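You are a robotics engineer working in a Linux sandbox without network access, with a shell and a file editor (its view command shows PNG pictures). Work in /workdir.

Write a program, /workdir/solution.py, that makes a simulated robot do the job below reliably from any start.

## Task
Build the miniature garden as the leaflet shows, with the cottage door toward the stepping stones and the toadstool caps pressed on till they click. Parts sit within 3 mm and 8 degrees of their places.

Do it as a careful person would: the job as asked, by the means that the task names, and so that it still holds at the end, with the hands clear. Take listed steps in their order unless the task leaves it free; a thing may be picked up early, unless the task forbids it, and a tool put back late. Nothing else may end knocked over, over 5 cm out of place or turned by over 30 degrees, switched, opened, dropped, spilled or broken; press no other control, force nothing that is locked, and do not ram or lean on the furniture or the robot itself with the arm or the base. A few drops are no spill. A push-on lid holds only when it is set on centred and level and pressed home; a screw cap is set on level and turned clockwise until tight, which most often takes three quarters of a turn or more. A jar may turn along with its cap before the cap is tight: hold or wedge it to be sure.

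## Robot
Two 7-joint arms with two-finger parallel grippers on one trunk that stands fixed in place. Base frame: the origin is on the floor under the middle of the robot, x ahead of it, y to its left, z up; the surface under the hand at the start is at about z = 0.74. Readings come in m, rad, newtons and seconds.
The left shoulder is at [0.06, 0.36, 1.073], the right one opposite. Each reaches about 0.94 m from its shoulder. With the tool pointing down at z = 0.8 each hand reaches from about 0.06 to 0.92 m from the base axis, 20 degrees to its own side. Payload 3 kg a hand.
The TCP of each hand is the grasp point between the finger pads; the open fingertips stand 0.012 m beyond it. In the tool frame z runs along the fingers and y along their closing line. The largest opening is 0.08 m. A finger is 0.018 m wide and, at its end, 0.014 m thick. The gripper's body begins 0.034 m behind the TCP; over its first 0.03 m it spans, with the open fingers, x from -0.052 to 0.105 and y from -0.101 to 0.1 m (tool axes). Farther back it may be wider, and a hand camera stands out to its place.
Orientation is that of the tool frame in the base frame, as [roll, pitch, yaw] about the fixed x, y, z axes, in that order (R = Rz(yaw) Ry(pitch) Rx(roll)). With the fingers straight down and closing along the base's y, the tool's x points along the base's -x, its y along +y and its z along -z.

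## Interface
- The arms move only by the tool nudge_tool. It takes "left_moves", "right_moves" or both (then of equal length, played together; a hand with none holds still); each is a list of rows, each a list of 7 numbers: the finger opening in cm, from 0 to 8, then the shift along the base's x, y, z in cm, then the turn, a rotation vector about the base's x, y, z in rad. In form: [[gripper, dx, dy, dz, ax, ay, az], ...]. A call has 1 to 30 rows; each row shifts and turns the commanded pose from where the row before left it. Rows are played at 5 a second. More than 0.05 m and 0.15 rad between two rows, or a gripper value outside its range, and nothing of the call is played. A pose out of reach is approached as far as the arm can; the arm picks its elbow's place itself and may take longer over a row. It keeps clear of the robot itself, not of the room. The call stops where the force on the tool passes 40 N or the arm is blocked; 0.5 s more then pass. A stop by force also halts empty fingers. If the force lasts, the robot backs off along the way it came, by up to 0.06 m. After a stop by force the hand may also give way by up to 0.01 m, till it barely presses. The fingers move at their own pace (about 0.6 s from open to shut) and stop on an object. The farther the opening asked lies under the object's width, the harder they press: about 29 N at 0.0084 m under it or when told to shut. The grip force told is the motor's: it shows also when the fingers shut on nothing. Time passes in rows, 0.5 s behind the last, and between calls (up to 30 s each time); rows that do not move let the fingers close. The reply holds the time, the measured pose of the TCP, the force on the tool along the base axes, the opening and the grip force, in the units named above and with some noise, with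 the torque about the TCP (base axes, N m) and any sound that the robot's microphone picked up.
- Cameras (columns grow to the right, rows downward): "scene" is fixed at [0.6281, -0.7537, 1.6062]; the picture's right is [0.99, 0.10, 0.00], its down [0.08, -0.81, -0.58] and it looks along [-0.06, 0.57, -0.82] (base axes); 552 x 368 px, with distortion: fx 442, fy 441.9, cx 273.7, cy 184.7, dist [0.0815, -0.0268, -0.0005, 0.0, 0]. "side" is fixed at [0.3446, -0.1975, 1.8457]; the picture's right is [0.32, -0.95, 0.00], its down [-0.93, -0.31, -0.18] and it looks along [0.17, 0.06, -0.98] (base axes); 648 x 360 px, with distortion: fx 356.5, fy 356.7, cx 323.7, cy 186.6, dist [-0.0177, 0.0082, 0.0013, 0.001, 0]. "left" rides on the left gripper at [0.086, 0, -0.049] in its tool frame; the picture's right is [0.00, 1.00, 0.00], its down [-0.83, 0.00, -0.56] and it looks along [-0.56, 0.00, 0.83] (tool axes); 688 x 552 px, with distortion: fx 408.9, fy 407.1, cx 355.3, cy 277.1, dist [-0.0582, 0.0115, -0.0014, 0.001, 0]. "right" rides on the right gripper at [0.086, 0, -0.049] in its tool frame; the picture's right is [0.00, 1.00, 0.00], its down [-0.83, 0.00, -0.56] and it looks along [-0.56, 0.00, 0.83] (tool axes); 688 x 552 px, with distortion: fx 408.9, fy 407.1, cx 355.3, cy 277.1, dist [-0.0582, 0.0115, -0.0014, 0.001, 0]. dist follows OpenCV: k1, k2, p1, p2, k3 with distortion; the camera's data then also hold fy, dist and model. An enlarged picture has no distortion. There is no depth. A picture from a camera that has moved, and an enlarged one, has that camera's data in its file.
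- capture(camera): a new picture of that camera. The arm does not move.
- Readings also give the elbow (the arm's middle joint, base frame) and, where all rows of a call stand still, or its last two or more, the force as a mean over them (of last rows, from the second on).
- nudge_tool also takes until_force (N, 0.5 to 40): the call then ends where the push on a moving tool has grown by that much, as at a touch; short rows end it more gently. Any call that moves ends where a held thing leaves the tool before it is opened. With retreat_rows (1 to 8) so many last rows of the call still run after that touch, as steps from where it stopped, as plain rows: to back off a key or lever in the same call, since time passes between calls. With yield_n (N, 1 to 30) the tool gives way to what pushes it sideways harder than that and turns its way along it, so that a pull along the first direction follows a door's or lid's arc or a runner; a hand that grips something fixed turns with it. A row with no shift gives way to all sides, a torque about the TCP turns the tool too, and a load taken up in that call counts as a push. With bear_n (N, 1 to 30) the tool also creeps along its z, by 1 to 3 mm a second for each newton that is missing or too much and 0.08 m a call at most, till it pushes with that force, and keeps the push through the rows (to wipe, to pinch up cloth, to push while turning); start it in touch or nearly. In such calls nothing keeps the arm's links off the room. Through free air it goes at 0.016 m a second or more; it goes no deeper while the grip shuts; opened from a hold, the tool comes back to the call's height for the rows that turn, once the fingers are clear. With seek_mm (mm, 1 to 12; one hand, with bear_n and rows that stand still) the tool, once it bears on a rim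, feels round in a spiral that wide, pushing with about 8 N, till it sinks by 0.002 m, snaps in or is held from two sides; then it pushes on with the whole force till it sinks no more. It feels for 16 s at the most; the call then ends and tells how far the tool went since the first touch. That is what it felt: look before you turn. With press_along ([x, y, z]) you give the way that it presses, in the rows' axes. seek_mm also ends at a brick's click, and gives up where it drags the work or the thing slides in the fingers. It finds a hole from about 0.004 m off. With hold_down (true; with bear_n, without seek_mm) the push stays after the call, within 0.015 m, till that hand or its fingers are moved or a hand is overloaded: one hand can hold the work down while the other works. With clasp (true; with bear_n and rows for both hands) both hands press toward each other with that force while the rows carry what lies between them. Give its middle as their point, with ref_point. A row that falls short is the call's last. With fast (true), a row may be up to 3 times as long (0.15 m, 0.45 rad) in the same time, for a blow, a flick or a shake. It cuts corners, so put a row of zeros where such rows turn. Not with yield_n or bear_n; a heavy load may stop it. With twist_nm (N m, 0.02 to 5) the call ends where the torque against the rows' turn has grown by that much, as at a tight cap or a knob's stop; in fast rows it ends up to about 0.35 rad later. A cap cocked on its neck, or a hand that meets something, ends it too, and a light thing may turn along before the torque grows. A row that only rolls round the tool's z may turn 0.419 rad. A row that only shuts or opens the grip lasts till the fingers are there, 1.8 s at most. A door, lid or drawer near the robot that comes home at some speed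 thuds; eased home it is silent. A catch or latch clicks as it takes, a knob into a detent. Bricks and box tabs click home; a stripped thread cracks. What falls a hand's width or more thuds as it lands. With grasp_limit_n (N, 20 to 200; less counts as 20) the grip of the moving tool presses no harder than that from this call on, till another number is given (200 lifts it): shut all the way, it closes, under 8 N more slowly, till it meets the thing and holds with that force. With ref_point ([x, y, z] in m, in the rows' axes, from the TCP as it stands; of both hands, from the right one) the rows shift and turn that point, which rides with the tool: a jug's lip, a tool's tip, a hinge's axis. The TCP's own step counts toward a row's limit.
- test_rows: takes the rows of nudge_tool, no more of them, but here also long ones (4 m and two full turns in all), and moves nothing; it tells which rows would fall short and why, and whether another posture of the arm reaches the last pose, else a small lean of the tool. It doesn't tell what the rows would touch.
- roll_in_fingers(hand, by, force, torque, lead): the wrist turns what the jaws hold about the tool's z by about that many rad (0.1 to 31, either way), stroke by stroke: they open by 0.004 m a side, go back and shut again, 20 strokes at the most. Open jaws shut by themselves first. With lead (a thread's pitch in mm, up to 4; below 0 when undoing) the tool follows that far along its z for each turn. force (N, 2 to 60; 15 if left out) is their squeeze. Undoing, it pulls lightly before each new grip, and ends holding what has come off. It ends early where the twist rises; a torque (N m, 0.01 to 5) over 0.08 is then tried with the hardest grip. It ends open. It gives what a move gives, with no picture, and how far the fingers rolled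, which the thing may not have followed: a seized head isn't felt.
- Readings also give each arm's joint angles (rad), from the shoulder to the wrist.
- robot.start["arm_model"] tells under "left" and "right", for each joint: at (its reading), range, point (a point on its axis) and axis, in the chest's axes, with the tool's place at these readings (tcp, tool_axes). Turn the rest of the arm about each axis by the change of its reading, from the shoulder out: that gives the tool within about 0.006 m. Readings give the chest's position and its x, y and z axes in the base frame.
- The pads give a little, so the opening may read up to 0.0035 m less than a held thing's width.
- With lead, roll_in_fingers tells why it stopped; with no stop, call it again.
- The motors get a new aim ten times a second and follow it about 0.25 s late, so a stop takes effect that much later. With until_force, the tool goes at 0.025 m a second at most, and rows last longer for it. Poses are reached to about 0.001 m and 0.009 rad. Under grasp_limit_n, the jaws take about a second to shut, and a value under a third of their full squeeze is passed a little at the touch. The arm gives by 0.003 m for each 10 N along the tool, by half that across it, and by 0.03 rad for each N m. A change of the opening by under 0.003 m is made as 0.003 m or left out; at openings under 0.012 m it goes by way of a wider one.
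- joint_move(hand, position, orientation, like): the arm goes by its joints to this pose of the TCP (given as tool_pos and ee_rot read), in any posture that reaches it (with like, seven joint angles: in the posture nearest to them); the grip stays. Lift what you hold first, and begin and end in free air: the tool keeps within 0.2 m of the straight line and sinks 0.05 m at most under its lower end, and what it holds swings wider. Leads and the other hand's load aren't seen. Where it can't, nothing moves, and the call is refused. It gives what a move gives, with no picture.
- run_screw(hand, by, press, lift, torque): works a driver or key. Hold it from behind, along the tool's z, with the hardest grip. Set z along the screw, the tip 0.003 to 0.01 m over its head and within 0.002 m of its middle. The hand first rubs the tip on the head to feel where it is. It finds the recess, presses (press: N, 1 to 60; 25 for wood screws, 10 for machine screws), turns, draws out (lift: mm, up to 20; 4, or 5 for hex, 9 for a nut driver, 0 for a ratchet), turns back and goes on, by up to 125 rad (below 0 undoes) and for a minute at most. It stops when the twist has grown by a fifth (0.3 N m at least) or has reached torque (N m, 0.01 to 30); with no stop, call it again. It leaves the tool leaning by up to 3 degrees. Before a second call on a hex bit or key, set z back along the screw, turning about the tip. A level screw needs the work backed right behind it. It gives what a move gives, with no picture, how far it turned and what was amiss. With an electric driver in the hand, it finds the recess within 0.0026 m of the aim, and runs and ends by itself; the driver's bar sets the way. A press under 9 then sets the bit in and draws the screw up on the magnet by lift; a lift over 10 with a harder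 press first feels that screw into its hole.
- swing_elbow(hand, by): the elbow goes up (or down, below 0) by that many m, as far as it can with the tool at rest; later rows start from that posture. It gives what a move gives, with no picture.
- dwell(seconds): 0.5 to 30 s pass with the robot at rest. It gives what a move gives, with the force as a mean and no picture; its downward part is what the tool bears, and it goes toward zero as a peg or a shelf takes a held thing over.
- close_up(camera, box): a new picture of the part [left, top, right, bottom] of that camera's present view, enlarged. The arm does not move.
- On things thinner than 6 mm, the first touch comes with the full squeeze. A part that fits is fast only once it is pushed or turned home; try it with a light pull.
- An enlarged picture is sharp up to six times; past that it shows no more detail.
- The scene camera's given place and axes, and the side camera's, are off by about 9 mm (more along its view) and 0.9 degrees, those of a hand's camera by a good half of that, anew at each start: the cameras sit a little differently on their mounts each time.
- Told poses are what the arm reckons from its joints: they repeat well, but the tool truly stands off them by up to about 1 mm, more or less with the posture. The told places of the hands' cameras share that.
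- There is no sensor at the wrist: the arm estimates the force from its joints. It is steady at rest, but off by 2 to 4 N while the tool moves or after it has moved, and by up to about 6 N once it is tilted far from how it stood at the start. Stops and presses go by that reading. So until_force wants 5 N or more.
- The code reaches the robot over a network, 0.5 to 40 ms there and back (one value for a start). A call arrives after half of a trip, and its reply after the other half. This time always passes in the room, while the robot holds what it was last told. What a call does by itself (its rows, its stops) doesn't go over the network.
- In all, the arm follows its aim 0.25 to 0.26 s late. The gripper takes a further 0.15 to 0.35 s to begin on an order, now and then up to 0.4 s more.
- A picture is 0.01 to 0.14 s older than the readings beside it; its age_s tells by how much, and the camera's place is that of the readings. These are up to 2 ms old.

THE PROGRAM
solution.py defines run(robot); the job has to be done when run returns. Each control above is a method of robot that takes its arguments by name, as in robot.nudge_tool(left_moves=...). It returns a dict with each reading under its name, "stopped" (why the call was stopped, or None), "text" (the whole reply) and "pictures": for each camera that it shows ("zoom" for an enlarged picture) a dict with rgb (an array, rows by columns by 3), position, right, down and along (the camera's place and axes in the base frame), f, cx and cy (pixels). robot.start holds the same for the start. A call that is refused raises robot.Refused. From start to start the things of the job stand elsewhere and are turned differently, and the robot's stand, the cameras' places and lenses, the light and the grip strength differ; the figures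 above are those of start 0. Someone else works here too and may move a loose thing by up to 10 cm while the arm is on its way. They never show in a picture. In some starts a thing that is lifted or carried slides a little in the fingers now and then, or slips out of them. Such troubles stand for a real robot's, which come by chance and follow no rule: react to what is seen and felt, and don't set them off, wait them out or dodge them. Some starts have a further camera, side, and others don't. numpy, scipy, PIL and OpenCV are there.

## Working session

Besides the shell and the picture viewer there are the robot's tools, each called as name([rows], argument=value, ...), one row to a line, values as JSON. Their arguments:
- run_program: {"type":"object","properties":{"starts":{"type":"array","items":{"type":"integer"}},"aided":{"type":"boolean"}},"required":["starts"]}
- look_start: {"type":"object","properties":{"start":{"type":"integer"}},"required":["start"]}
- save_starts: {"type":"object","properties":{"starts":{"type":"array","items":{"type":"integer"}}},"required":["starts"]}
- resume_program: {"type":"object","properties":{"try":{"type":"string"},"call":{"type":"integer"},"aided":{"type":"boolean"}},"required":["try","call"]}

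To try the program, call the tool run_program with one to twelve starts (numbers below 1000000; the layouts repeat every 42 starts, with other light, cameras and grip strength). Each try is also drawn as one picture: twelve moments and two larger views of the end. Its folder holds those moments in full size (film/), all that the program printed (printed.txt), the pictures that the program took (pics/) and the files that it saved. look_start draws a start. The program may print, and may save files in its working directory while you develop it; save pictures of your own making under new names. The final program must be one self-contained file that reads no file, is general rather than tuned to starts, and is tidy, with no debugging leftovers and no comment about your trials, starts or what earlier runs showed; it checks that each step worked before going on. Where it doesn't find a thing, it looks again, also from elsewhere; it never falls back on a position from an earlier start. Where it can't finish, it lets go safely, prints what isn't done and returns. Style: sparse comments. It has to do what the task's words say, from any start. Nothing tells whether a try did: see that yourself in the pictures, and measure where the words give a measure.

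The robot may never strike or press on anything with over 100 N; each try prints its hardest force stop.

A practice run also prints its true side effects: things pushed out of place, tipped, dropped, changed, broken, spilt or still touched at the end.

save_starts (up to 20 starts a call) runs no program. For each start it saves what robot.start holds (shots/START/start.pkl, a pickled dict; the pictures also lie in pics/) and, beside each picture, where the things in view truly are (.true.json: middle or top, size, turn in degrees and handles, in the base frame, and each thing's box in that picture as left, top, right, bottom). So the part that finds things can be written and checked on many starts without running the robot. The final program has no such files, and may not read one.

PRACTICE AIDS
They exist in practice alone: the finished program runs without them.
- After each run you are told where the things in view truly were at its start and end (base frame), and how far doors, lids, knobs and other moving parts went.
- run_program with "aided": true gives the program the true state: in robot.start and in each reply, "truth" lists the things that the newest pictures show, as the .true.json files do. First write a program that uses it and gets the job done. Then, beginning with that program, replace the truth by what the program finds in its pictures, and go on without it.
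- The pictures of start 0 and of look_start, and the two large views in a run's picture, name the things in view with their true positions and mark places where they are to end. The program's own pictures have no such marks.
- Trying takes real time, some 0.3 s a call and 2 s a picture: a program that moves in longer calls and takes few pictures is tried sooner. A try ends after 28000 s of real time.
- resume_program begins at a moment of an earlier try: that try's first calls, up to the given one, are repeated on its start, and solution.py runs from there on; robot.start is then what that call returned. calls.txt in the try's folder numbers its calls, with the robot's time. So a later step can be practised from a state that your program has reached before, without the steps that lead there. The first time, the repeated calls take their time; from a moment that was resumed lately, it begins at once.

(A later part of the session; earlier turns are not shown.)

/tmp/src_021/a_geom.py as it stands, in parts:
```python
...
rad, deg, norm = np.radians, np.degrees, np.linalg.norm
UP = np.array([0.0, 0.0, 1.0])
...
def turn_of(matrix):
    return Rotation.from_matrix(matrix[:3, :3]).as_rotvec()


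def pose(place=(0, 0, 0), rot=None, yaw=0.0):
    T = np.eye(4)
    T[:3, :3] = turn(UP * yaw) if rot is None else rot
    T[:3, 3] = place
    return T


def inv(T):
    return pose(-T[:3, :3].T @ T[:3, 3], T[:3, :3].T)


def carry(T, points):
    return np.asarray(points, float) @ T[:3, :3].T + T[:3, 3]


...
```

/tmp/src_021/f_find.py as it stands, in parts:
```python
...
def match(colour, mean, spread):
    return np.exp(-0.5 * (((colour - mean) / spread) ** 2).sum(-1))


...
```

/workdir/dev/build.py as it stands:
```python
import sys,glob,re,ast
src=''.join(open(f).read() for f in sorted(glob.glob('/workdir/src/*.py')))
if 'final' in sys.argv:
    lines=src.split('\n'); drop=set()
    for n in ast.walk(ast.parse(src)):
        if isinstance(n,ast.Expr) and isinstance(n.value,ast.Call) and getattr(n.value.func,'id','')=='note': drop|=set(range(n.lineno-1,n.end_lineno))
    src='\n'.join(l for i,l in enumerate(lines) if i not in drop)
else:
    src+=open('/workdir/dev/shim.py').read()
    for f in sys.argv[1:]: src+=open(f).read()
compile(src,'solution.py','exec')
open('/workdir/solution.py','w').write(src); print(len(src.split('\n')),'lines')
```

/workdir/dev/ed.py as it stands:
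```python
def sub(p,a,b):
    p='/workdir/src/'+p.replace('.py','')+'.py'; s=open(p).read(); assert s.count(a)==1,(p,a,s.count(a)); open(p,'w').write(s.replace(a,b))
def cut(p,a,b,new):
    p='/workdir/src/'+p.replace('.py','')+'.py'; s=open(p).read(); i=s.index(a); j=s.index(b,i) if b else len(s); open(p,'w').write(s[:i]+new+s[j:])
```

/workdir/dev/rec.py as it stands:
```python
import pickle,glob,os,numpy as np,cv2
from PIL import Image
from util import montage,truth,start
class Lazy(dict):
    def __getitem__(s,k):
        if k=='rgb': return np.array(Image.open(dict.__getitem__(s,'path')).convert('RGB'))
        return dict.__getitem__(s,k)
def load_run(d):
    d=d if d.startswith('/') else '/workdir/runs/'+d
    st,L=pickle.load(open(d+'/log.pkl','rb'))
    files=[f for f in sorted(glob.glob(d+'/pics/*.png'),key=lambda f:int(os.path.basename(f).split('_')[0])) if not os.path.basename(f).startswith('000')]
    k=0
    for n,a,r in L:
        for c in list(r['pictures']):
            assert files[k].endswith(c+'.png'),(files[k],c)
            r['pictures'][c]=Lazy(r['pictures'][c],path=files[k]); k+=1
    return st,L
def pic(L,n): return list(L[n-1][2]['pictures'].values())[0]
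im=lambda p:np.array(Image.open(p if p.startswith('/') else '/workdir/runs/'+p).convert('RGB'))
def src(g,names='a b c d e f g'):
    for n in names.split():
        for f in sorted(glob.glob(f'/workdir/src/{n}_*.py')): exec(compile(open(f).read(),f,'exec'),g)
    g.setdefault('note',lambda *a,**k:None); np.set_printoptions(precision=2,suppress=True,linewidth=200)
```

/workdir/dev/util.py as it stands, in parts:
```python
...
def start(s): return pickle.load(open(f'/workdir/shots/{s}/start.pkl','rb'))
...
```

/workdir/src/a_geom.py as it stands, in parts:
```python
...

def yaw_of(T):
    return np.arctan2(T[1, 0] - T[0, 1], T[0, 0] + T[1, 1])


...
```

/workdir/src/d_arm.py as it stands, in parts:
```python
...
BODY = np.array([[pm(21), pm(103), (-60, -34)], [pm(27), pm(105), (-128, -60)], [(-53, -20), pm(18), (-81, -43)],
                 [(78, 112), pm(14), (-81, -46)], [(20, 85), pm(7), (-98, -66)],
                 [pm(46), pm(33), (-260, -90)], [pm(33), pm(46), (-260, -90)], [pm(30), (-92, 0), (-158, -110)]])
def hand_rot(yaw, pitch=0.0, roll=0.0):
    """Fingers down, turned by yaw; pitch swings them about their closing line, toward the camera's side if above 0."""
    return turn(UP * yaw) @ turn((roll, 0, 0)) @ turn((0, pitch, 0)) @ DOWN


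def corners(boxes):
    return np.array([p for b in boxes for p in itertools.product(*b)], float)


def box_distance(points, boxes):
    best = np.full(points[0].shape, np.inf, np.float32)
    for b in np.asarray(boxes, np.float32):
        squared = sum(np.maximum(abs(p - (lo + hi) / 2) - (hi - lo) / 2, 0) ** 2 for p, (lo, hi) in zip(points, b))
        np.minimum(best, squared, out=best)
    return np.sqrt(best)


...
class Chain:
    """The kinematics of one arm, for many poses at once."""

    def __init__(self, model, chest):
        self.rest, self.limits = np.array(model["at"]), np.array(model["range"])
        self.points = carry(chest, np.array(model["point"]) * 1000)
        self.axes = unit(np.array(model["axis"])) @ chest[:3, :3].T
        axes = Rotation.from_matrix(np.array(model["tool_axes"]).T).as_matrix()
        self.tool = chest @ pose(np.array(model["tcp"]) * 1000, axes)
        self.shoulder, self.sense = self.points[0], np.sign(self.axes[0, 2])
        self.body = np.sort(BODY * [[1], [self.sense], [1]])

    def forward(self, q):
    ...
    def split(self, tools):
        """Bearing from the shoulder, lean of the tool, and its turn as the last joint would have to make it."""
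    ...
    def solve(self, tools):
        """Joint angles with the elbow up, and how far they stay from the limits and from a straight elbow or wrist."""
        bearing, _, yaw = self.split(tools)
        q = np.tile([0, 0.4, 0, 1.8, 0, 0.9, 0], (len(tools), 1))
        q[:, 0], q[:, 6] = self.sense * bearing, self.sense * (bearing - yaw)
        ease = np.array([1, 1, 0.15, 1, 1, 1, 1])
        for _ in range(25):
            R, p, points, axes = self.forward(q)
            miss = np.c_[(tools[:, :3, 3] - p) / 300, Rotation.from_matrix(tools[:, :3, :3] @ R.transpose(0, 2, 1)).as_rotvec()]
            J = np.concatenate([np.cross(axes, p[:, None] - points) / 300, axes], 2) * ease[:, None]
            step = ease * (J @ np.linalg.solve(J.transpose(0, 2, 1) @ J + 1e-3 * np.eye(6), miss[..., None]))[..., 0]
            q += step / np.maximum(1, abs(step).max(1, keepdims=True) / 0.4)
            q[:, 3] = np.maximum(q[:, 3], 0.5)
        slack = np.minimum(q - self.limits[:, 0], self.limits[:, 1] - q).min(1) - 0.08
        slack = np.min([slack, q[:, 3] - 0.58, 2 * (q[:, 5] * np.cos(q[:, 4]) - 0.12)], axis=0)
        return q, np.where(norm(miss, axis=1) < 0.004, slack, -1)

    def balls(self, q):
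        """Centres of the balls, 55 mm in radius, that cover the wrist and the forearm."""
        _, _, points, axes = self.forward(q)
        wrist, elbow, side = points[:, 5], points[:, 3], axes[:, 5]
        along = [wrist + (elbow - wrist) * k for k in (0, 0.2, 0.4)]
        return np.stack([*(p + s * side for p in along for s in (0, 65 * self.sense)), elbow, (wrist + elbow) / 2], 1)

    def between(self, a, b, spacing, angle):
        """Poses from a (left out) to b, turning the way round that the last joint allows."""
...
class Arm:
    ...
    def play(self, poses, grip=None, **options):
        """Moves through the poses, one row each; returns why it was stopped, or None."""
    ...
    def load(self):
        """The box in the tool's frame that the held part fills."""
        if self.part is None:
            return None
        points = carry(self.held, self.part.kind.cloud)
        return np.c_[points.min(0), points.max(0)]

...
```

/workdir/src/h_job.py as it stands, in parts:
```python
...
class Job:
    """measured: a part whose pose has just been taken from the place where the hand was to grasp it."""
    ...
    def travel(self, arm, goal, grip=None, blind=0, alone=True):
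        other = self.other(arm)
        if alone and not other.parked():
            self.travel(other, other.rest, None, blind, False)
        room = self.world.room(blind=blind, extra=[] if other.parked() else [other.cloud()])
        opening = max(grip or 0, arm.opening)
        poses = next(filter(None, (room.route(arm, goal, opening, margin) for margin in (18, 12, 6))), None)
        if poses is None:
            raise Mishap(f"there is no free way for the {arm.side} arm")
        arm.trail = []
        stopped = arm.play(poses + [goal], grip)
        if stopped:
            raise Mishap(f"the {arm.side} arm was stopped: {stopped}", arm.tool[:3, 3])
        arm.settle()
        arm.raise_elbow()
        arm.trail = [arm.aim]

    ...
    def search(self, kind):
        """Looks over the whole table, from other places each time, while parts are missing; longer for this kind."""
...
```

```bash
cd /workdir/dev; cat > short.py <<'E'
import pickle,sys,numpy as np,re
for run in sys.argv[1:]:
  st,L=pickle.load(open(f'/workdir/runs/{run}/log.pkl','rb'))[:2]
  for l in open(f'/workdir/runs/{run}/notes.txt'):
    if 'MISHAP' in l and 'fell short' in l:
        n=int(l.split()[0]); name,k,r=L[n-1]; s='right' if 'right_moves' in k else 'left'
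        prev=[x for x in L[:n-1] if s+'_tool_pos' in x[2] and x[0]!='capture'][-1][2]
        rows=np.array(k[s+'_moves']); goal=np.array(prev[s+'_tool_pos'])*1000+rows[:,1:4].sum(0)*10
        print(run,n,len(rows),'from',np.round(np.array(prev[s+'_tool_pos'])*1000),'goal',goal.round(),'got',np.round(np.array(r[s+'_tool_pos'])*1000),r[s+'_ee_rot'],r[s+'_joint angles'],r[s+'_elbow'])
        t=r['text']; print('      ',[x for x in t.split('\n') if not re.match(r'(left|right|chest|time)',x)][:4])
E
python3 short.py 024_start22 024_start64 | cut -c1-420; python3 - <<'E'
import pickle
st,L=pickle.load(open('/workdir/runs/024_start22/log.pkl','rb'))[:2]
print(st['arm_model']['right']['range'])
E
```

```text
024_start22 203 30 from [694.  16. 835.] goal [280. 157. 819.] got [275. 109. 870.] [3.141, -0.693, -0.519] [0.916, 0.391, 0.426, 2.164, -0.953, 1.11, -0.628] [0.1491, -0.189, 1.3372]
       []
024_start22 212 27 from [239. 106. 946.] goal [280. 158. 819.] got [269. 143. 853.] [-2.796, -0.394, -1.246] [0.84, 0.463, 0.48, 2.1, -0.901, 0.988, -0.023] [0.1693, -0.181, 1.3232]
       []
024_start22 221 26 from [232. 140. 947.] goal [280. 158. 820.] got [262. 151. 866.] [-2.78, -0.274, -1.461] [0.82, 0.436, 0.497, 2.096, -0.817, 0.96, 0.145] [0.1669, -0.187, 1.3289]
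       []
024_start22 250 24 from [731. -51. 826.] goal [276. 160. 812.] got [314. 141. 871.] [-3.133, -0.871, -0.525] [0.897, 0.559, 0.478, 1.965, -1.117, 1.339, -0.597] [0.174, -0.1571, 1.3021]
       []
024_start22 252 20 from [314. 141. 871.] goal [321. 153. 970.] got [314. 141. 872.] [-3.133, -0.869, -0.534] [0.899, 0.56, 0.478, 1.958, -1.112, 1.346, -0.597] [0.174, -0.1561, 1.302]
       []
024_start22 254 20 from [314. 141. 872.] goal [321. 154. 969.] got [314. 141. 872.] [-3.133, -0.871, -0.534] [0.899, 0.56, 0.478, 1.958, -1.112, 1.346, -0.597] [0.174, -0.1561, 1.302]
       []
024_start22 256 20 from [314. 141. 872.] goal [321. 154. 970.] got [314. 141. 872.] [-3.133, -0.871, -0.534] [0.899, 0.56, 0.478, 1.958, -1.112, 1.346, -0.597] [0.174, -0.1561, 1.302]
       []
024_start22 258 20 from [314. 141. 872.] goal [321. 154. 970.] got [314. 141. 872.] [-3.133, -0.871, -0.534] [0.899, 0.56, 0.478, 1.958, -1.112, 1.346, -0.597] [0.174, -0.1561, 1.302]
       []
024_start22 260 20 from [314. 141. 872.] goal [321. 154. 970.] got [314. 141. 872.] [-3.133, -0.871, -0.534] [0.899, 0.56, 0.478, 1.958, -1.112, 1.346, -0.597] [0.174, -0.1561, 1.302]
       []
024_start22 262 20 from [314. 141. 872.] goal [321. 154. 970.] got [314. 141. 872.] [-3.133, -0.871, -0.534] [0.899, 0.56, 0.478, 1.958, -1.112, 1.346, -0.597] [0.174, -0.1561, 1.302]
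       []
024_start22 264 20 from [314. 141. 872.] goal [321. 154. 970.] got [314. 141. 872.] [-3.133, -0.871, -0.534] [0.899, 0.56, 0.478, 1.958, -1.112, 1.346, -0.597] [0.174, -0.1561, 1.302]
       []
024_start22 266 20 from [314. 141. 872.] goal [321. 154. 970.] got [314. 141. 872.] [-3.133, -0.871, -0.534] [0.899, 0.56, 0.478, 1.958, -1.112, 1.346, -0.597] [0.174, -0.1561, 1.302]
       []
024_start22 268 20 from [314. 141. 872.] goal [321. 154. 970.] got [314. 141. 872.] [-3.133, -0.871, -0.534] [0.899, 0.56, 0.478, 1.958, -1.112, 1.346, -0.597] [0.174, -0.1561, 1.302]
       []
024_start22 270 20 from [314. 141. 872.] goal [321. 154. 970.] got [314. 141. 872.] [-3.133, -0.871, -0.534] [0.899, 0.56, 0.478, 1.958, -1.112, 1.346, -0.597] [0.174, -0.1561, 1.302]
       []
024_start22 272 20 from [314. 141. 872.] goal [321. 154. 970.] got [314. 141. 872.] [-3.133, -0.871, -0.534] [0.899, 0.56, 0.478, 1.958, -1.112, 1.346, -0.597] [0.174, -0.1561, 1.302]
       []
024_start64 211 30 from [694.  16. 836.] goal [281. 156. 820.] got [276. 109. 871.] [-3.128, -0.69, -0.524] [0.876, 0.393, 0.464, 2.168, -0.972, 1.11, -0.616] [0.153, -0.191, 1.337]
       []
024_start64 220 26 from [240. 106. 947.] goal [281. 156. 821.] got [269. 143. 855.] [-2.801, -0.375, -1.269] [0.805, 0.463, 0.511, 2.103, -0.897, 0.986, -0.005] [0.1729, -0.1841, 1.3241]
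       []
024_start64 229 26 from [233. 138. 947.] goal [281. 156. 820.] got [263. 149. 866.] [-2.781, -0.26, -1.471] [0.757, 0.443, 0.557, 2.105, -0.845, 0.96, 0.171] [0.1741, -0.1919, 1.3278]
       []
024_start64 238 26 from [226. 144. 947.] goal [280. 156. 820.] got [259. 152. 869.] [-2.784, -0.236, -1.513] [0.712, 0.452, 0.611, 2.101, -0.848, 0.97, 0.222] [0.179, -0.194, 1.328]
       []
024_start64 266 24 from [284. 156. 838.] goal [734. -54. 831.] got [284. 155. 838.] [3.14, -0.697, -0.501] [1.121, 0.541, 0.227, 1.988, -0.927, 1.084, -0.663] [0.1439, -0.144, 1.3032]
       []
[[-2.86234, 2.86234], [-1.72788, 1.72788], [-2.86234, 2.86234], [0.10472, 3.03687], [-2.86234, 2.86234], [-0.57596, 3.12414], [-3.64774, 2.07694]]
```

```bash
cd /workdir/dev; cat > x_probe.py <<'E'


def run(robot):
    job, rng, out = Job(robot), np.random.default_rng(int(abs(robot.start["pictures"]["scene"]["position"][0]) * 1e4)), []
    for arm in job.arms:
        job.travel(arm, pose((500, 250 * arm.sign, 1000), hand_rot(0)), 40, 130)
        other = job.other(arm)
        t0 = _time.time()
        while len([o for o in out if o[0] == arm.side]) < 450 and _time.time() - t0 < 500:
            p = rng.uniform((230, -560, 760), (480, 420, 1000)) * (1, -arm.sign, 1)
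            T = pose(p, hand_rot(rng.uniform(-3.2, 3.2), rng.uniform(-1.1, 1.1)))
            way = arm.chain.between(arm.aim, T, 25, 0.13)
            if len(way) > 30 or (arm.chain.solve(np.array(way))[1] <= 0).any():
                continue
            w = [arm.aim, *way]
            rows = [[4, *(b[:3, 3] - a[:3, 3]) / 10, *turn_of(b @ inv(a))] for a, b in zip(w, w[1:])]
            r = robot.test_rows(**{arm.side + "_moves": np.array(rows).tolist()})
            out.append((arm.side, np.array(way), {k: v for k, v in r.items() if k != "pictures"}, other.joints))
    _pickle.dump((robot.start, out), open("probe.pkl", "wb"))
    print(len(out), out[0][2]["text"][:400])
E
cd ..; python3 dev/build.py dev/x_probe.py
```

```text
2264 lines
```

run_program(starts=[22], aided=true)

```text
start 22: the program ran to its end; ended at 53 s after 904 calls; force stops 0; side effects: none; picture: runs/025_start22/film.png
truly, at the start (base frame, m): garden base middle [0.425, 0.153, 0.752], turned -29.0 degrees; cottage middle [0.646, 0.5, 0.766], turned 83.0 degrees; footbridge middle [0.429, -0.081, 0.758], turned -22.0 degrees; picket fence middle [0.765, -0.081, 0.758], turned -42.0 degrees; picket fence middle [0.722, -0.015, 0.758], turned 131.0 degrees; fir trunk middle [0.63, 0.334, 0.774], turned -65.0 degrees; toadstool stem middle [0.592, -0.291, 0.757], turned 39.0 degrees; toadstool stem middle [0.733, 0.078, 0.757], turned -170.0 degrees; lamp post middle [0.71, 0.402, 0.773], turned -92.0 degrees; cottage roof middle [0.415, 0.478, 0.755], turned -97.0 degrees; chimney middle [0.694, 0.253, 0.759], turned 48.0 degrees; lower fir tier middle [0.466, 0.378, 0.752], turned 138.0 degrees; fir top middle [0.746, 0.333, 0.761], turned 98.0 degrees;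 toadstool cap middle [0.62, -0.057, 0.749], turned -87.0 degrees; toadstool cap middle [0.638, 0.031, 0.749], turned -179.0 degrees
truly, at the end (base frame, m): garden base middle [0.425, 0.153, 0.752], turned -29.0 degrees; cottage middle [0.646, 0.5, 0.766], turned 83.0 degrees; footbridge middle [0.429, -0.081, 0.758], turned -22.0 degrees; picket fence middle [0.765, -0.081, 0.758], turned -42.0 degrees; picket fence middle [0.722, -0.015, 0.758], turned 131.0 degrees; fir trunk middle [0.63, 0.334, 0.774], turned -65.0 degrees; toadstool stem middle [0.592, -0.291, 0.757], turned 39.0 degrees; toadstool stem middle [0.733, 0.078, 0.757], turned -170.0 degrees; lamp post middle [0.71, 0.402, 0.773], turned -92.0 degrees; cottage roof middle [0.415, 0.478, 0.755], turned -97.0 degrees; chimney middle [0.694, 0.253, 0.759], turned 48.0 degrees; lower fir tier middle [0.466, 0.378, 0.752], turned 138.0 degrees; fir top middle [0.746, 0.333, 0.761], turned 98.0 degrees; toadstool cap middle [0.62, -0.057, 0.749], turned -87.0 degrees; toadstool cap middle [0.638, 0.031, 0.749], turned -179.0 degrees; spout middle [0.56, 0.595, 0.754], turned -90.0 degrees
900 every row is in reach
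```

```bash
cd /workdir/dev; cat > t_probe.py <<'E'
from replay import *
import collections
st,out=pickle.load(open('/workdir/runs/025_start22/probe.pkl','rb'))
c=collections.Counter(re.sub(r'[\d\.]+','#',o[2]['text']) for o in out)
for k,v in c.most_common(12): print(v,k[:500])
print([o[2] for o in out if 'every' not in o[2]['text']][0])
E
python3 t_probe.py
```

```text
881 every row is in reach
2 right hand would fall short: row # (row #: the arm would meet the other arm; short by # m and # rad; no clear posture reaches the last pose from here; it does with the tool turned by [-#, #, #] rad about the base axes)
2 right hand would fall short: row #, # (row #: the arm would meet the other arm; short by # m and # rad; no clear posture reaches the last pose from here; it does with the tool turned by [#, -#, #] rad about the base axes)
1 right hand would fall short: row #, #, #, # (row #: the arm would meet the other arm; short by # m and # rad; no clear posture reaches the last pose from here; it does with the tool turned by [#, #, #] rad about the base axes)
1 right hand would fall short: row # (row #: the arm would meet the other arm; short by # m and # rad; no clear posture reaches the last pose from here; it does with the tool turned by [#, #, #] rad about the base axes)
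1 right hand would fall short: row # (row #: the arm would meet the other arm; short by # m and # rad; no clear posture reaches the last pose from here; it does with the tool turned by [#, -#, #] rad about the base axes)
1 right hand would fall short: row #, #, # (row #: the arm would meet the other arm; short by # m and # rad; no clear posture reaches the last pose from here; it does with the tool turned by [#, #, #] rad about the base axes)
1 right hand would fall short: row #, #, #, #, #, # (row #: the arm would meet the other arm; short by # m and # rad; no clear posture reaches the last pose from here; it does with the tool turned by [#, #, #] rad about the base axes)
1 right hand would fall short: row #, #, #, #, # (row #: the arm would meet the other arm; short by # m and # rad; no clear posture reaches the last pose from here)
1 right hand would fall short: row #, # (row #: the arm would meet the other arm; short by # m and # rad; no clear posture reaches the last pose from here; it does with the tool turned by [#, #, #] rad about the base axes)
1 right hand would fall short: row #, #, #, #, #, #, # (row #: the arm would meet the other arm; short by # m and # rad; no clear posture reaches the last pose from here; it does with the tool turned by [#, #, #] rad about the base axes)
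1 left hand would fall short: row #, #, # (row #: the arm would meet the other arm; short by # m and # rad; no clear posture reaches the last pose from here; it does with the tool turned by [-#, #, #] rad about the base axes)
{'stopped': None, 'text': 'right hand would fall short: row 25 (row 25: the arm would meet the other arm; short by 0.025 m and 0.035 rad; no clear posture reaches the last pose from here; it does with the tool turned by [-0.157, 0.209, 0.0] rad about the base axes)', 'right hand would fall short': 'row 25 (row 25: the arm would meet the other arm; short by 0.025 m and 0.035 rad; no clear posture reaches the last pose from here; it does with the tool turned by [-0.157, 0.209, 0.0] rad about the base axes)', 'truth': [{'name': 'garden base', 'centre': [0.425, 0.153, 0.752], 'size': [0.26, 0.17, 0.024], 'yaw': -29.0, 'tilt': 0, 'foot_top_z': [0.74, 0.764]}, {'name': 'cottage', 'centre': [0.646, 0.5, 0.766], 'size': [0.048, 0.04, 0.052], 'yaw': 83.0, 'tilt': 0, 'foot_top_z': [0.74, 0.792]}, {'name': 'footbridge', 'centre': [0.429, -0.081, 0.758], 'size': [0.066, 0.027, 0.036], 'yaw': -22.0, 'tilt': 0, 'foot_top_z': [0.74, 0.776]}, {'name': 'picket fence', 'centre': [0.765, -0.081, 0.758], 'size': [0.056, 0.012, 0.036], 'yaw': -42.0, 'tilt': 0, 'foot_top_z': [0.74, 0.776]}, {'name': 'picket fence', 'centre': [0.722, -0.015, 0.758], 'size': [0.056, 0.012, 0.036], 'yaw': 131.0, 'tilt': 0, 'foot_top_z': [0.74, 0.776]}, {'name': 'fir trunk', 'centre': [0.63, 0.334, 0.774], 'size': [0.016, 0.016, 0.068], 'yaw': -65.0, 'tilt': 0, 'foot_top_z': [0.74, 0.808]}, {'name': 'toadstool stem', 'centre': [0.592, -0.291, 0.757], 'size': [0.017, 0.017, 0.035], 'yaw': 39.0, 'tilt': 0, 'foot_top_z': [0.74, 0.775]}, {'name': 'toadstool stem', 'centre': [0.733, 0.078, 0.757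], 'size': [0.017, 0.017, 0.035], 'yaw': -170.0, 'tilt': 0, 'foot_top_z': [0.74, 0.775]}, {'name': 'lamp post', 'centre': [0.71, 0.402, 0.773], 'size': [0.016, 0.016, 0.066], 'yaw': -92.0, 'tilt': 0, 'foot_top_z': [0.74, 0.806]}, {'name': 'cottage roof', 'centre': [0.415, 0.478, 0.755], 'size': [0.054, 0.05, 0.031], 'yaw': -97.0, 'tilt': 0, 'foot_top_z': [0.74, 0.771]}, {'name': 'chimney', 'centre': [0.694, 0.253, 0.759], 'size': [0.014, 0.014, 0.038], 'yaw': 48.0, 'tilt': 0, 'foot_top_z': [0.74, 0.778]}, {'name': 'lower fir tier', 'centre': [0.466, 0.378, 0.752], 'size': [0.052, 0.052, 0.024], 'yaw': 138.0, 'tilt': 0, 'foot_top_z': [0.74, 0.764]}, {'name': 'fir top', 'centre': [0.746, 0.333, 0.761], 'size': [0.038, 0.038, 0.042], 'yaw': 98.0, 'tilt': 0, 'foot_top_z': [0.74, 0.782]}, {'name': 'toadstool cap', 'centre': [0.62, -0.057, 0.749], 'size': [0.032, 0.032, 0.019], 'yaw': -87.0, 'tilt': 0, 'foot_top_z': [0.74, 0.759]}, {'name': 'toadstool cap', 'centre': [0.638, 0.031, 0.749], 'size': [0.032, 0.032, 0.019], 'yaw': -179.0, 'tilt': 0, 'foot_top_z': [0.74, 0.759]}, {'name': 'plant cup', 'centre': [0.635, 0.602, 0.773], 'size': [0.038, 0.038, 0.066], 'yaw': -90.0, 'tilt': 0, 'foot_top_z': [0.74, 0.806]}]}
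```

```bash
cd /workdir/dev; cat > t_probe.py <<'E'
from replay import *
st,out=pickle.load(open('/workdir/runs/025_start22/probe.pkl','rb'))
class R: start=st
j=Job(R); A={a.side:a for a in j.arms}
def seg(a,b,n=30): return a+(b-a)*np.linspace(0,1,n)[:,None]
rows=[]
for side,way,r,oj in out:
    arm=A[side]; other=j.other(arm); pts=other.chain.forward(oj[None])[2][0]
    sh=pts[1]; axis=np.vstack([seg(sh*(1,1,0)+UP*740,sh),seg(sh,pts[3]),seg(pts[3],pts[5])])
    m=re.search(r'short: row ([\d, ]*)',r['text']); bad=[int(x) for x in m.group(1).replace(',',' ').split()] if m else []
    q,_=arm.chain.solve(way); balls=arm.chain.balls(q); tree=cKDTree(axis)
    d,k=tree.query(balls); 
    for i,T in enumerate(way):
        if bad and i+1>bad[0]: break
        h=box_distance(carry(inv(T),axis).T,arm.chain.body)
        rows.append((i+1 in bad,d[i].min()-55,h.min(),side,T[:3,3].round(),d[i].argmin(),k[i][d[i].argmin()],h.argmin()))
print(A['left'].chain.points.round())
print('bad'); 
for r in rows:
    if r[0]: print('  ',round(r[1]),round(r[2]),*r[3:])
print('good, nearest')
for r in sorted([r for r in rows if not r[0]],key=lambda r:min(r[1:3]))[:25]: print('  ',round(r[1]),round(r[2]),*r[3:])
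E
python3 t_probe.py
```

```text
[[  60.  360. 1073.]
 [  60.  360. 1073.]
 [-108.  375. 1340.]
 [ -40.  362. 1384.]
 [ 336.  305. 1284.]
 [ 336.  305. 1284.]
 [ 423.  293. 1177.]]
bad
   176 60 right [246. 305. 899.] 1 26 23
   151 80 right [288. 321. 896.] 1 26 34
   73 116 right [279. 374. 872.] 1 32 38
   201 109 right [255. 191. 934.] 0 35 34
   79 41 right [282. 350. 785.] 1 18 21
   103 104 right [309. 140. 971.] 1 35 34
   188 114 right [304. 204. 872.] 1 26 32
   124 124 right [345. 166. 939.] 1 33 33
   118 74 right [342. 354. 877.] 1 23 26
   102 96 right [383. 331. 984.] 1 37 41
   175 81 right [288. 227. 821.] 0 24 22
   192 109 right [306. 192. 849.] 1 24 25
   63 51 left [ 299. -273.  830.] 1 22 22
   58 86 left [ 267. -364.  906.] 1 34 40
   70 72 left [ 242. -354.  797.] 1 23 9
   106 65 left [ 261. -282.  892.] 1 31 36
   62 75 left [ 251. -408.  948.] 1 35 28
   190 85 left [ 253. -250.  836.] 0 25 16
   113 46 left [ 295. -281.  928.] 1 32 35
good, nearest
   102 48 left [ 250. -302.  968.] 1 37 43
   50 85 left [ 278. -414.  957.] 1 38 45
   103 54 right [290. 329. 793.] 1 18 22
   56 98 left [ 278. -365.  971.] 1 41 47
   113 60 left [ 266. -204.  810.] 1 22 21
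   62 98 left [ 264. -419.  808.] 1 24 13
   63 127 left [ 312. -298.  926.] 1 38 25
   91 64 left [ 308. -251.  837.] 1 23 23
   139 66 left [ 304. -258.  932.] 1 33 36
   67 95 left [ 285. -391.  958.] 1 38 45
   68 122 left [ 279. -187.  899.] 1 32 19
   126 71 right [297. 309. 800.] 1 19 23
   125 71 left [ 260. -280.  969.] 1 37 44
   130 71 right [235. 320. 879.] 1 27 17
   72 101 left [ 272. -397.  815.] 1 24 13
   161 73 right [299. 177. 785.] 0 20 15
   76 109 left [ 286. -342.  972.] 1 41 27
   78 98 left [ 276. -341.  909.] 1 35 40
   119 79 right [246. 285. 977.] 1 39 46
   197 80 right [256. 282. 903.] 1 27 23
   80 84 left [ 259. -385.  949.] 1 36 32
   81 140 left [ 317. -391.  902.] 1 36 42
   81 138 left [ 320. -275.  929.] 1 38 25
   138 82 left [ 276. -185.  818.] 1 23 22
   88 82 left [ 251. -332.  805.] 1 24 10
```

```bash
cd /workdir/dev; cat > t_probe2.py <<'E'
from replay import *
st,out=pickle.load(open('/workdir/runs/025_start22/probe.pkl','rb'))
class R: start=st
j=Job(R); A={a.side:a for a in j.arms}
data=[]
for side,way,r,oj in out:
    m=re.search(r'short: row ([\d, ]*)',r['text']); bad=[int(x) for x in m.group(1).replace(',',' ').split()] if m else []
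    data.append((side,way[bad[0]-1] if bad else way[-1],bool(bad)))
for p,e in [((275,109,870),(3.141,-0.693,-0.519)),((269,143,853),(-2.796,-0.394,-1.246)),((262,151,866),(-2.78,-0.274,-1.461)),((314,141,871),(-3.133,-0.871,-0.525)),((284,155,838),(3.14,-0.697,-0.501))]:
    data.append(('right',pose(p,Rotation.from_euler('xyz',e).as_matrix()),True))
bad=np.array([d[2] for d in data])
HP=np.array([(0,75,-85),(0,-75,-85),(85,0,-65),(0,0,-20),(0,0,-160)])
P=[]
for side,T,b in data:
    arm=A[side]; q,_=arm.chain.solve(T[None]); P.append(np.vstack([arm.chain.balls(q)[0],carry(T,HP)])*(1,-arm.sign,1))
P=np.array(P)
for x0 in (60,80,100):
  for y0 in (360,340):
    d=norm(P[...,:2]-(x0,y0),axis=2); db,dh=d[:,:8].min(1),d[:,8:].min(1)
    for k in (0,20,-20):
        m=np.minimum(db+k,dh); Rr=m[bad].max(); print(x0,y0,k,'R',Rr.round(),'lost',(m[~bad]<Rr).sum(),'of',(~bad).sum(),np.sort(m[bad])[-6:].round(),m[-5:].round())
E
python3 t_probe2.py
```

```text
60 360 0 R 237.0 lost 100 of 881 [205. 205. 217. 225. 227. 237.] [237. 227. 225. 217. 205.]
60 360 20 R 237.0 lost 94 of 881 [205. 205. 217. 225. 227. 237.] [237. 227. 225. 217. 205.]
60 360 -20 R 237.0 lost 114 of 881 [205. 205. 217. 225. 227. 237.] [237. 227. 225. 217. 205.]
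60 340 0 R 220.0 lost 92 of 881 [191. 193. 202. 210. 212. 220.] [220. 212. 210. 202. 191.]
60 340 20 R 220.0 lost 81 of 881 [191. 193. 202. 210. 212. 220.] [220. 212. 210. 202. 191.]
60 340 -20 R 220.0 lost 101 of 881 [191. 193. 202. 210. 212. 220.] [220. 212. 210. 202. 191.]
80 360 0 R 227.0 lost 109 of 881 [190. 193. 204. 213. 215. 227.] [227. 215. 213. 204. 193.]
80 360 20 R 227.0 lost 104 of 881 [190. 193. 204. 213. 215. 227.] [227. 215. 213. 204. 193.]
80 360 -20 R 227.0 lost 120 of 881 [190. 193. 204. 213. 215. 227.] [227. 215. 213. 204. 193.]
80 340 0 R 209.0 lost 100 of 881 [177. 177. 188. 197. 199. 209.] [209. 199. 197. 188. 177.]
80 340 20 R 209.0 lost 92 of 881 [177. 177. 188. 197. 199. 209.] [209. 199. 197. 188. 177.]
80 340 -20 R 209.0 lost 112 of 881 [177. 177. 188. 197. 199. 209.] [209. 199. 197. 188. 177.]
100 360 0 R 218.0 lost 122 of 881 [176. 182. 192. 202. 205. 218.] [218. 205. 202. 192. 182.]
100 360 20 R 218.0 lost 118 of 881 [180. 182. 192. 202. 205. 218.] [218. 205. 202. 192. 182.]
100 360 -20 R 218.0 lost 136 of 881 [176. 182. 192. 202. 205. 218.] [218. 205. 202. 192. 182.]
100 340 0 R 200.0 lost 108 of 881 [162. 165. 176. 185. 188. 200.] [200. 188. 185. 176. 165.]
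100 340 20 R 200.0 lost 102 of 881 [162. 165. 176. 185. 188. 200.] [200. 188. 185. 176. 165.]
100 340 -20 R 200.0 lost 121 of 881 [162. 165. 176. 185. 188. 200.] [200. 188. 185. 176. 165.]
```

```bash
cd /workdir/dev; sed -i 's/(0,0,-20),(0,0,-160)\])/(0,0,-20),(0,0,-160),(0,0,-250)])/' t_probe2.py; python3 t_probe2.py; cat >> t_probe2.py <<'E'
print('corners of BODY')
for x0,y0 in ((60,360),(60,340),(80,340),(70,350)):
    m=np.array([norm(carry(T,corners(A[s].chain.body))[:,:2]*(1,-A[s].sign)-(x0,y0),axis=1).min() for s,T,b in data]); Rr=m[bad].max()
    print(x0,y0,'R',Rr.round(),'lost',(m[~bad]<Rr).sum(),np.sort(m[bad])[-8:].round(),m[-5:].round())
E
python3 t_probe2.py | tail -5
```

```text
60 360 0 R 189.0 lost 54 of 881 [162. 169. 177. 187. 188. 189.] [188. 187. 189. 153. 152.]
60 360 20 R 189.0 lost 45 of 881 [163. 172. 177. 187. 188. 189.] [188. 187. 189. 153. 152.]
60 360 -20 R 189.0 lost 65 of 881 [160. 162. 162. 187. 188. 189.] [188. 187. 189. 153. 152.]
60 340 0 R 173.0 lost 51 of 881 [146. 159. 167. 170. 171. 173.] [170. 171. 173. 137. 136.]
60 340 20 R 174.0 lost 39 of 881 [159. 170. 171. 173. 174. 174.] [170. 171. 173. 137. 136.]
60 340 -20 R 173.0 lost 59 of 881 [143. 146. 147. 170. 171. 173.] [170. 171. 173. 137. 136.]
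80 360 0 R 181.0 lost 63 of 881 [152. 158. 158. 177. 179. 181.] [181. 177. 179. 142. 142.]
80 360 20 R 181.0 lost 58 of 881 [152. 158. 158. 177. 179. 181.] [181. 177. 179. 142. 142.]
80 360 -20 R 181.0 lost 72 of 881 [146. 150. 158. 177. 179. 181.] [181. 177. 179. 142. 142.]
80 340 0 R 162.0 lost 51 of 881 [138. 142. 154. 160. 161. 162.] [162. 160. 161. 125. 125.]
80 340 20 R 162.0 lost 42 of 881 [140. 154. 154. 160. 161. 162.] [162. 160. 161. 125. 125.]
80 340 -20 R 162.0 lost 62 of 881 [131. 134. 138. 160. 161. 162.] [162. 160. 161. 125. 125.]
100 360 0 R 175.0 lost 69 of 881 [135. 138. 147. 169. 170. 175.] [175. 169. 170. 134. 135.]
100 360 20 R 175.0 lost 66 of 881 [135. 138. 147. 169. 170. 175.] [175. 169. 170. 134. 135.]
100 360 -20 R 175.0 lost 81 of 881 [135. 138. 147. 169. 170. 175.] [175. 169. 170. 134. 135.]
100 340 0 R 156.0 lost 63 of 881 [125. 134. 136. 151. 151. 156.] [156. 151. 151. 115. 116.]
100 340 20 R 156.0 lost 60 of 881 [134. 134. 136. 151. 151. 156.] [156. 151. 151. 115. 116.]
100 340 -20 R 156.0 lost 74 of 881 [118. 122. 136. 151. 151. 156.] [156. 151. 151. 115. 116.]
corners of BODY
60 360 R 141.0 lost 36 [115. 118. 125. 128. 135. 135. 141. 141.] [135. 141. 135. 106. 101.]
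60 340 R 143.0 lost 44 [109. 116. 117. 118. 122. 124. 125. 143.] [117. 122. 118.  92.  86.]
80 340 R 123.0 lost 42 [ 92.  96. 104. 105. 108. 109. 115. 123.] [109. 115. 108.  77.  73.]
70 350 R 134.0 lost 39 [105. 105. 114. 116. 121. 122. 128. 134.] [122. 128. 121.  91.  87.]
```

```bash
cd /workdir/dev; python3 - <<'E'
from ed import *
sub('d_arm','''        slack = np.min([slack, q[:, 3] - 0.58, 2 * (q[:, 5] * np.cos(q[:, 4]) - 0.12)], axis=0)
        return q, np.where(norm(miss, axis=1) < 0.004, slack, -1)''','''        hand = corners(self.body) @ tools[:, :2, :3].transpose(0, 2, 1) + tools[:, None, :2, 3]
        apart = norm(hand - self.shoulder[:2] * (1, -1), axis=2).min(1) / 150 - 1
        slack = np.min([slack, q[:, 3] - 0.58, 2 * (q[:, 5] * np.cos(q[:, 4]) - 0.12), apart], axis=0)
        balks = sum(distances(tools, T) < 40 for T in self.balked)
        return q, np.where((norm(miss, axis=1) < 0.004) & (balks < 2), slack, -1)''')
sub('d_arm','''        """Joint angles with the elbow up, and how far they stay from the limits and from a straight elbow or wrist."""''',
'''        """Joint angles with the elbow up, and the slack to their limits, a straight elbow or wrist, and the other arm."""''')
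sub('d_arm','''    """The kinematics of one arm, for many poses at once."""''','''    """The kinematics of one arm, for many poses at once; balked: poses that the arm has failed to get to."""''')
sub('d_arm','''        self.body = np.sort(BODY * [[1], [self.sense], [1]])''','''        self.body, self.balked = np.sort(BODY * [[1], [self.sense], [1]]), []''')
sub('a_geom','''def yaw_of(T):''','''def distances(poses, T):
    """How far each pose is from T, a radian counting about as much as 100 mm."""
    return norm((np.array(poses) - T) * (70, 70, 70, 1), axis=(1, 2))


def yaw_of(T):''')
sub('h_job','''        arm.trail = []
        stopped = arm.play(poses + [goal], grip)
        if stopped:
''','''        way = [arm.aim, *poses, goal]
        stopped = arm.play(way[1:], grip)
        if stopped:
            reached = distances(way, arm.tool).argmin()
            arm.trail = way[max(reached - 4, 0):reached]
            arm.chain.balked += way[reached + 1:reached + 2]
''')
E
cd ../runs/023_start23; ls pics | grep png | awk -F_ '$1>255 && $1<300' | tr '\n' ' '; sed -n '258,296p' calls.txt | tr '\n' ';'
```

```text
258_zoom.png 263_zoom.png 266_right.png 267_zoom.png 276_zoom.png 278_zoom.png 283_zoom.png 286_right.png 287_zoom.png 295_zoom.png 297_zoom.png 258 528.0 s close_up;259 535.0 s nudge_tool;260 535.1 s close_up;261 536.8 s nudge_tool;262 538.9 s nudge_tool;263 540.9 s nudge_tool;264 544.4 s nudge_tool;265 544.4 s close_up;266 551.1 s nudge_tool;267 551.2 s capture;268 551.3 s close_up;269 553.5 s nudge_tool;270 554.4 s nudge_tool;271 556.7 s nudge_tool;272 557.6 s nudge_tool;273 559.3 s nudge_tool;274 561.4 s nudge_tool;275 564.5 s nudge_tool;276 564.5 s close_up;277 573.0 s nudge_tool;278 576.3 s nudge_tool;279 576.4 s close_up;280 577.4 s nudge_tool;281 577.5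 s close_up;282 584.5 s nudge_tool;283 584.5 s close_up;284 586.3 s nudge_tool;285 588.4 s nudge_tool;286 590.3 s nudge_tool;287 594.1 s nudge_tool;288 595.6 s nudge_tool;289 601.7 s nudge_tool;290 601.7 s capture;291 604.8 s nudge_tool;292 604.9 s capture;293 609.2 s nudge_tool;294 609.2 s capture;295 620.4 s nudge_tool;296 620.5 s close_up;
```

```bash
cd /workdir/runs/023_start23; python3 - <<'E'
import cv2,numpy as np,json,glob
fs=[f for f in sorted(glob.glob('pics/*.png')) if 274<=int(f.split('/')[1][:3])<=300]
print(fs)
ims=[]
for f in fs[:12]:
    im=cv2.resize(cv2.imread(f),(344,276))[::-1,::-1].copy(); cv2.putText(im,f[5:-4],(4,16),0,0.5,(255,255,255),1); ims.append(im)
    j=json.load(open(f[:-3]+'json')); print(f,np.round(j['position'],3),np.round(j['along'],2))
while len(ims)%4: ims.append(ims[0]*0)
cv2.imwrite('/tmp/v.png',np.vstack([np.hstack(ims[i:i+4]) for i in range(0,len(ims),4)]))
E
cd /workdir/dev; python3 pinches.py 024; grep -A8 'STEP 11' ../runs/024_start23/notes.txt | cut -c1-200 | head -30; grep surveyed ../runs/024_start23/notes.txt ../runs/022_start85/notes.txt
```

```text
['pics/276_zoom.png', 'pics/278_zoom.png', 'pics/283_zoom.png', 'pics/286_right.png', 'pics/287_zoom.png', 'pics/295_zoom.png', 'pics/297_zoom.png']
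pics/276_zoom.png [0.529 0.094 0.929] [ 0.03 -0.28 -0.96]
pics/278_zoom.png [ 0.396 -0.019  0.889] [ 0.54  0.15 -0.83]
pics/283_zoom.png [ 0.395 -0.019  0.888] [ 0.55  0.15 -0.82]
pics/286_right.png [ 0.687 -0.163  0.873] [-0.05  0.56 -0.83]
pics/287_zoom.png [ 0.688 -0.163  0.874] [-0.05  0.56 -0.83]
pics/295_zoom.png [ 0.688 -0.164  0.898] [-0.05  0.56 -0.83]
pics/297_zoom.png [ 0.446 -0.344  0.905] [ 0.25  0.02 -0.97]
247 STEP 11 toadstool stem
247 chosen inf None
252 refit toadstool stem [ 917.38 -265.75  739.63] [ 0.79  0.26 -0.16] [ 0. -0.  0.] 0.92
252 chosen 2.75 ('right', array([ 917.38, -265.75,  739.63]), (17, 18.5, 30, 0, 0))
254 refit toadstool stem [ 916.74 -266.05  739.6 ] [-0.64 -0.31 -0.03] [-0. -0. -0.] 0.88
257 grip 15.3 17 [-0.1 -0.5 -1.7] [0.48 0.05 0.16]
259 held [-0.53 -0.02  0.36] [-0.05 -0.03 -0.06] tilt 0.39 0.93
259 stage 0.01 [450. -20. 740.] 0.0
262 hover1 [ 0.4   0.1  26.12] [ 0.3 -2.7 -0.4]
--
274 STEP 11 toadstool stem
274 chosen 1.59 ('right', array([450.02, -20.66, 739.8 ]), (17, 18.5, -10, 0, 0))
276 refit toadstool stem [449.51 -20.64 739.7 ] [-0.5   0.01 -0.11] [ 0. -0.  0.] 0.92
279 grip 15.3 17 [ 0.5 -2.3  0.3] [-0.71 -0.28  0.44]
281 held [-0.33 -0.06  0.18] [-0.31 -0.5   0.12] tilt 0.6 0.93
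283 base [0.03 0.33 0.06] -0.05 0.7
284 held [-0.01  0.18 -0.32] [-0.01  0.26 -0.01] tilt 0.16 0.93
285 hover1 [ 0.07  0.22 10.85] [ 0.4 -1.  -0.7]
286 hover [ 0.06  0.1  10.75] [ 0.4 -1.  -0.8]
../runs/024_start23/notes.txt:38 surveyed 1010.0 [(array([804.35,  68.93, 740.29]), np.float64(-3.837921224568854)), (array([816.31, 907.75, 740.04]), np.float64(0.05823724004262409))] 14 [1275, 526, 1434, 71, 488, 903, 252, 116, 1082, 113, 129, 138, 391]
../runs/022_start85/notes.txt:40 surveyed 1013.0 [(array([ 775.99, -103.69,  739.79]), np.float64(-1.6967039076197648)), (array([818.28, 761.81, 739.96]), np.float64(-0.41097130319236275))] 14 [1171, 4729, 243, 56, 363, 614, 197, 78, 817, 77, 75, 123, 212]
```

View /tmp/v.png

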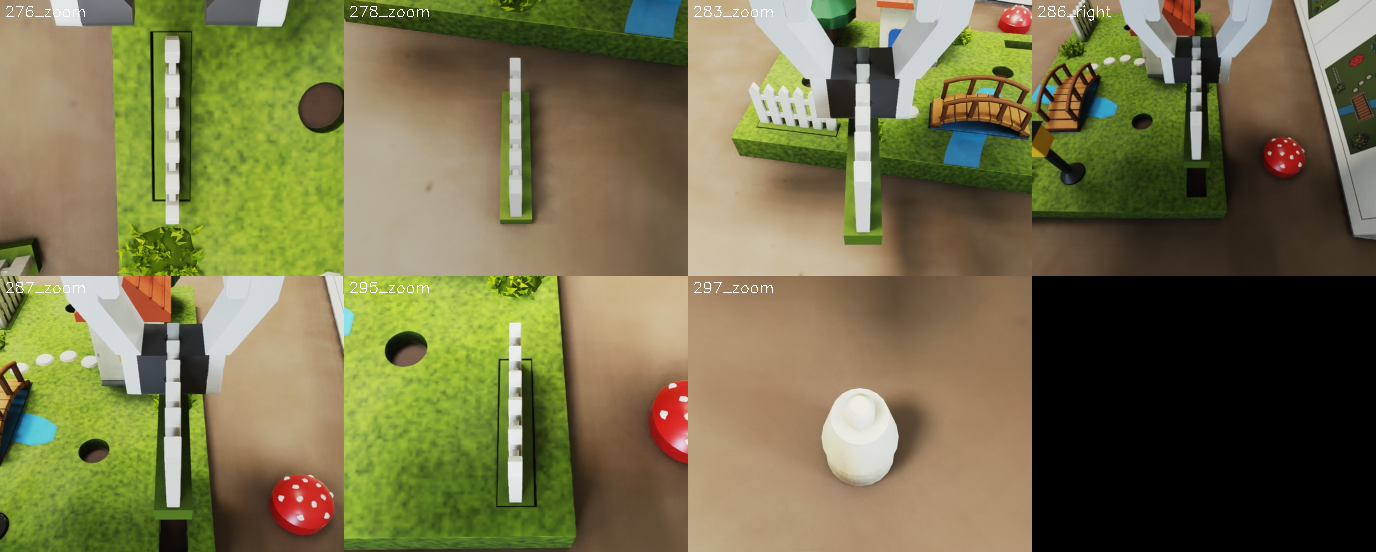

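```bash
cd /workdir/runs/023_start23; python3 - <<'E'
import cv2,numpy as np,json,glob
fs=[f for f in sorted(glob.glob('pics/*.png')) if 298<=int(f.split('/')[1][:3])]
ims=[]
for f in fs[:16]:
    im=cv2.resize(cv2.imread(f),(344,276))[::-1,::-1].copy(); cv2.putText(im,f[5:-4],(4,16),0,0.5,(255,255,255),1); ims.append(im)
    j=json.load(open(f[:-3]+'json')); print(f,np.round(j['position'],3),np.round(j['along'],2))
while len(ims)%4: ims.append(ims[0]*0)
cv2.imwrite('/tmp/v.png',np.vstack([np.hstack(ims[i:i+4]) for i in range(0,len(ims),4)]))
E
sed -n '297,330p' calls.txt | tr '\n' ';'
```

```text
pics/303_zoom.png [ 0.447 -0.344  0.905] [ 0.25  0.02 -0.97]
pics/305_right.png [0.629 0.054 0.891] [-0.21  0.1  -0.97]
pics/306_zoom.png [0.629 0.054 0.891] [-0.21  0.1  -0.97]
pics/314_zoom.png [0.63  0.053 0.915] [-0.22  0.1  -0.97]
pics/318_zoom.png [ 0.816 -0.312  0.885] [ 0.68  0.33 -0.65]
pics/320_zoom.png [ 0.818 -0.314  0.886] [ 0.68  0.33 -0.65]
pics/322_zoom.png [ 0.95  -0.265  0.915] [-0.07 -0.   -1.  ]
pics/329_right.png [ 0.705 -0.287  0.97 ] [ 0.75  0.09 -0.65]
pics/331_right.png [ 0.827 -0.434  0.952] [ 0.31  0.7  -0.65]
pics/334_right.png [ 0.748 -0.164  0.954] [ 0.63 -0.42 -0.65]
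pics/336_zoom.png [ 0.831 -0.331  0.854] [ 0.9   0.03 -0.43]
pics/338_zoom.png [ 0.841 -0.378  0.854] [ 0.84  0.33 -0.44]
pics/340_zoom.png [ 0.831 -0.331  0.853] [ 0.9   0.03 -0.43]
pics/342_zoom.png [ 0.841 -0.379  0.852] [ 0.84  0.34 -0.43]
pics/345_zoom.png [ 0.831 -0.331  0.854] [ 0.9   0.04 -0.43]
pics/347_zoom.png [ 0.84  -0.379  0.853] [ 0.84  0.34 -0.43]
297 622.4 s nudge_tool;298 622.4 s close_up;299 634.7 s nudge_tool;300 634.7 s close_up;301 636.6 s nudge_tool;302 636.6 s close_up;303 648.6 s nudge_tool;304 648.7 s close_up;305 650.5 s nudge_tool;306 650.6 s close_up;307 661.7 s nudge_tool;308 661.8 s close_up;309 663.7 s nudge_tool;310 663.7 s close_up;311 675.3 s nudge_tool;312 675.3 s close_up;313 677.2 s nudge_tool;314 677.3 s close_up;315 687.4 s nudge_tool;316 687.5 s close_up;317 689.4 s nudge_tool;318 689.4 s close_up;319 698.8 s nudge_tool;320 698.8 s close_up;321 700.9 s nudge_tool;322 700.9 s close_up;323 713.1 s nudge_tool;324 713.1 s close_up;325 715.0 s nudge_tool;326 715.0 s close_up;327 726.7 s nudge_tool;328 726.7 s close_up;329 728.6 s nudge_tool;330 728.6 s close_up;
```

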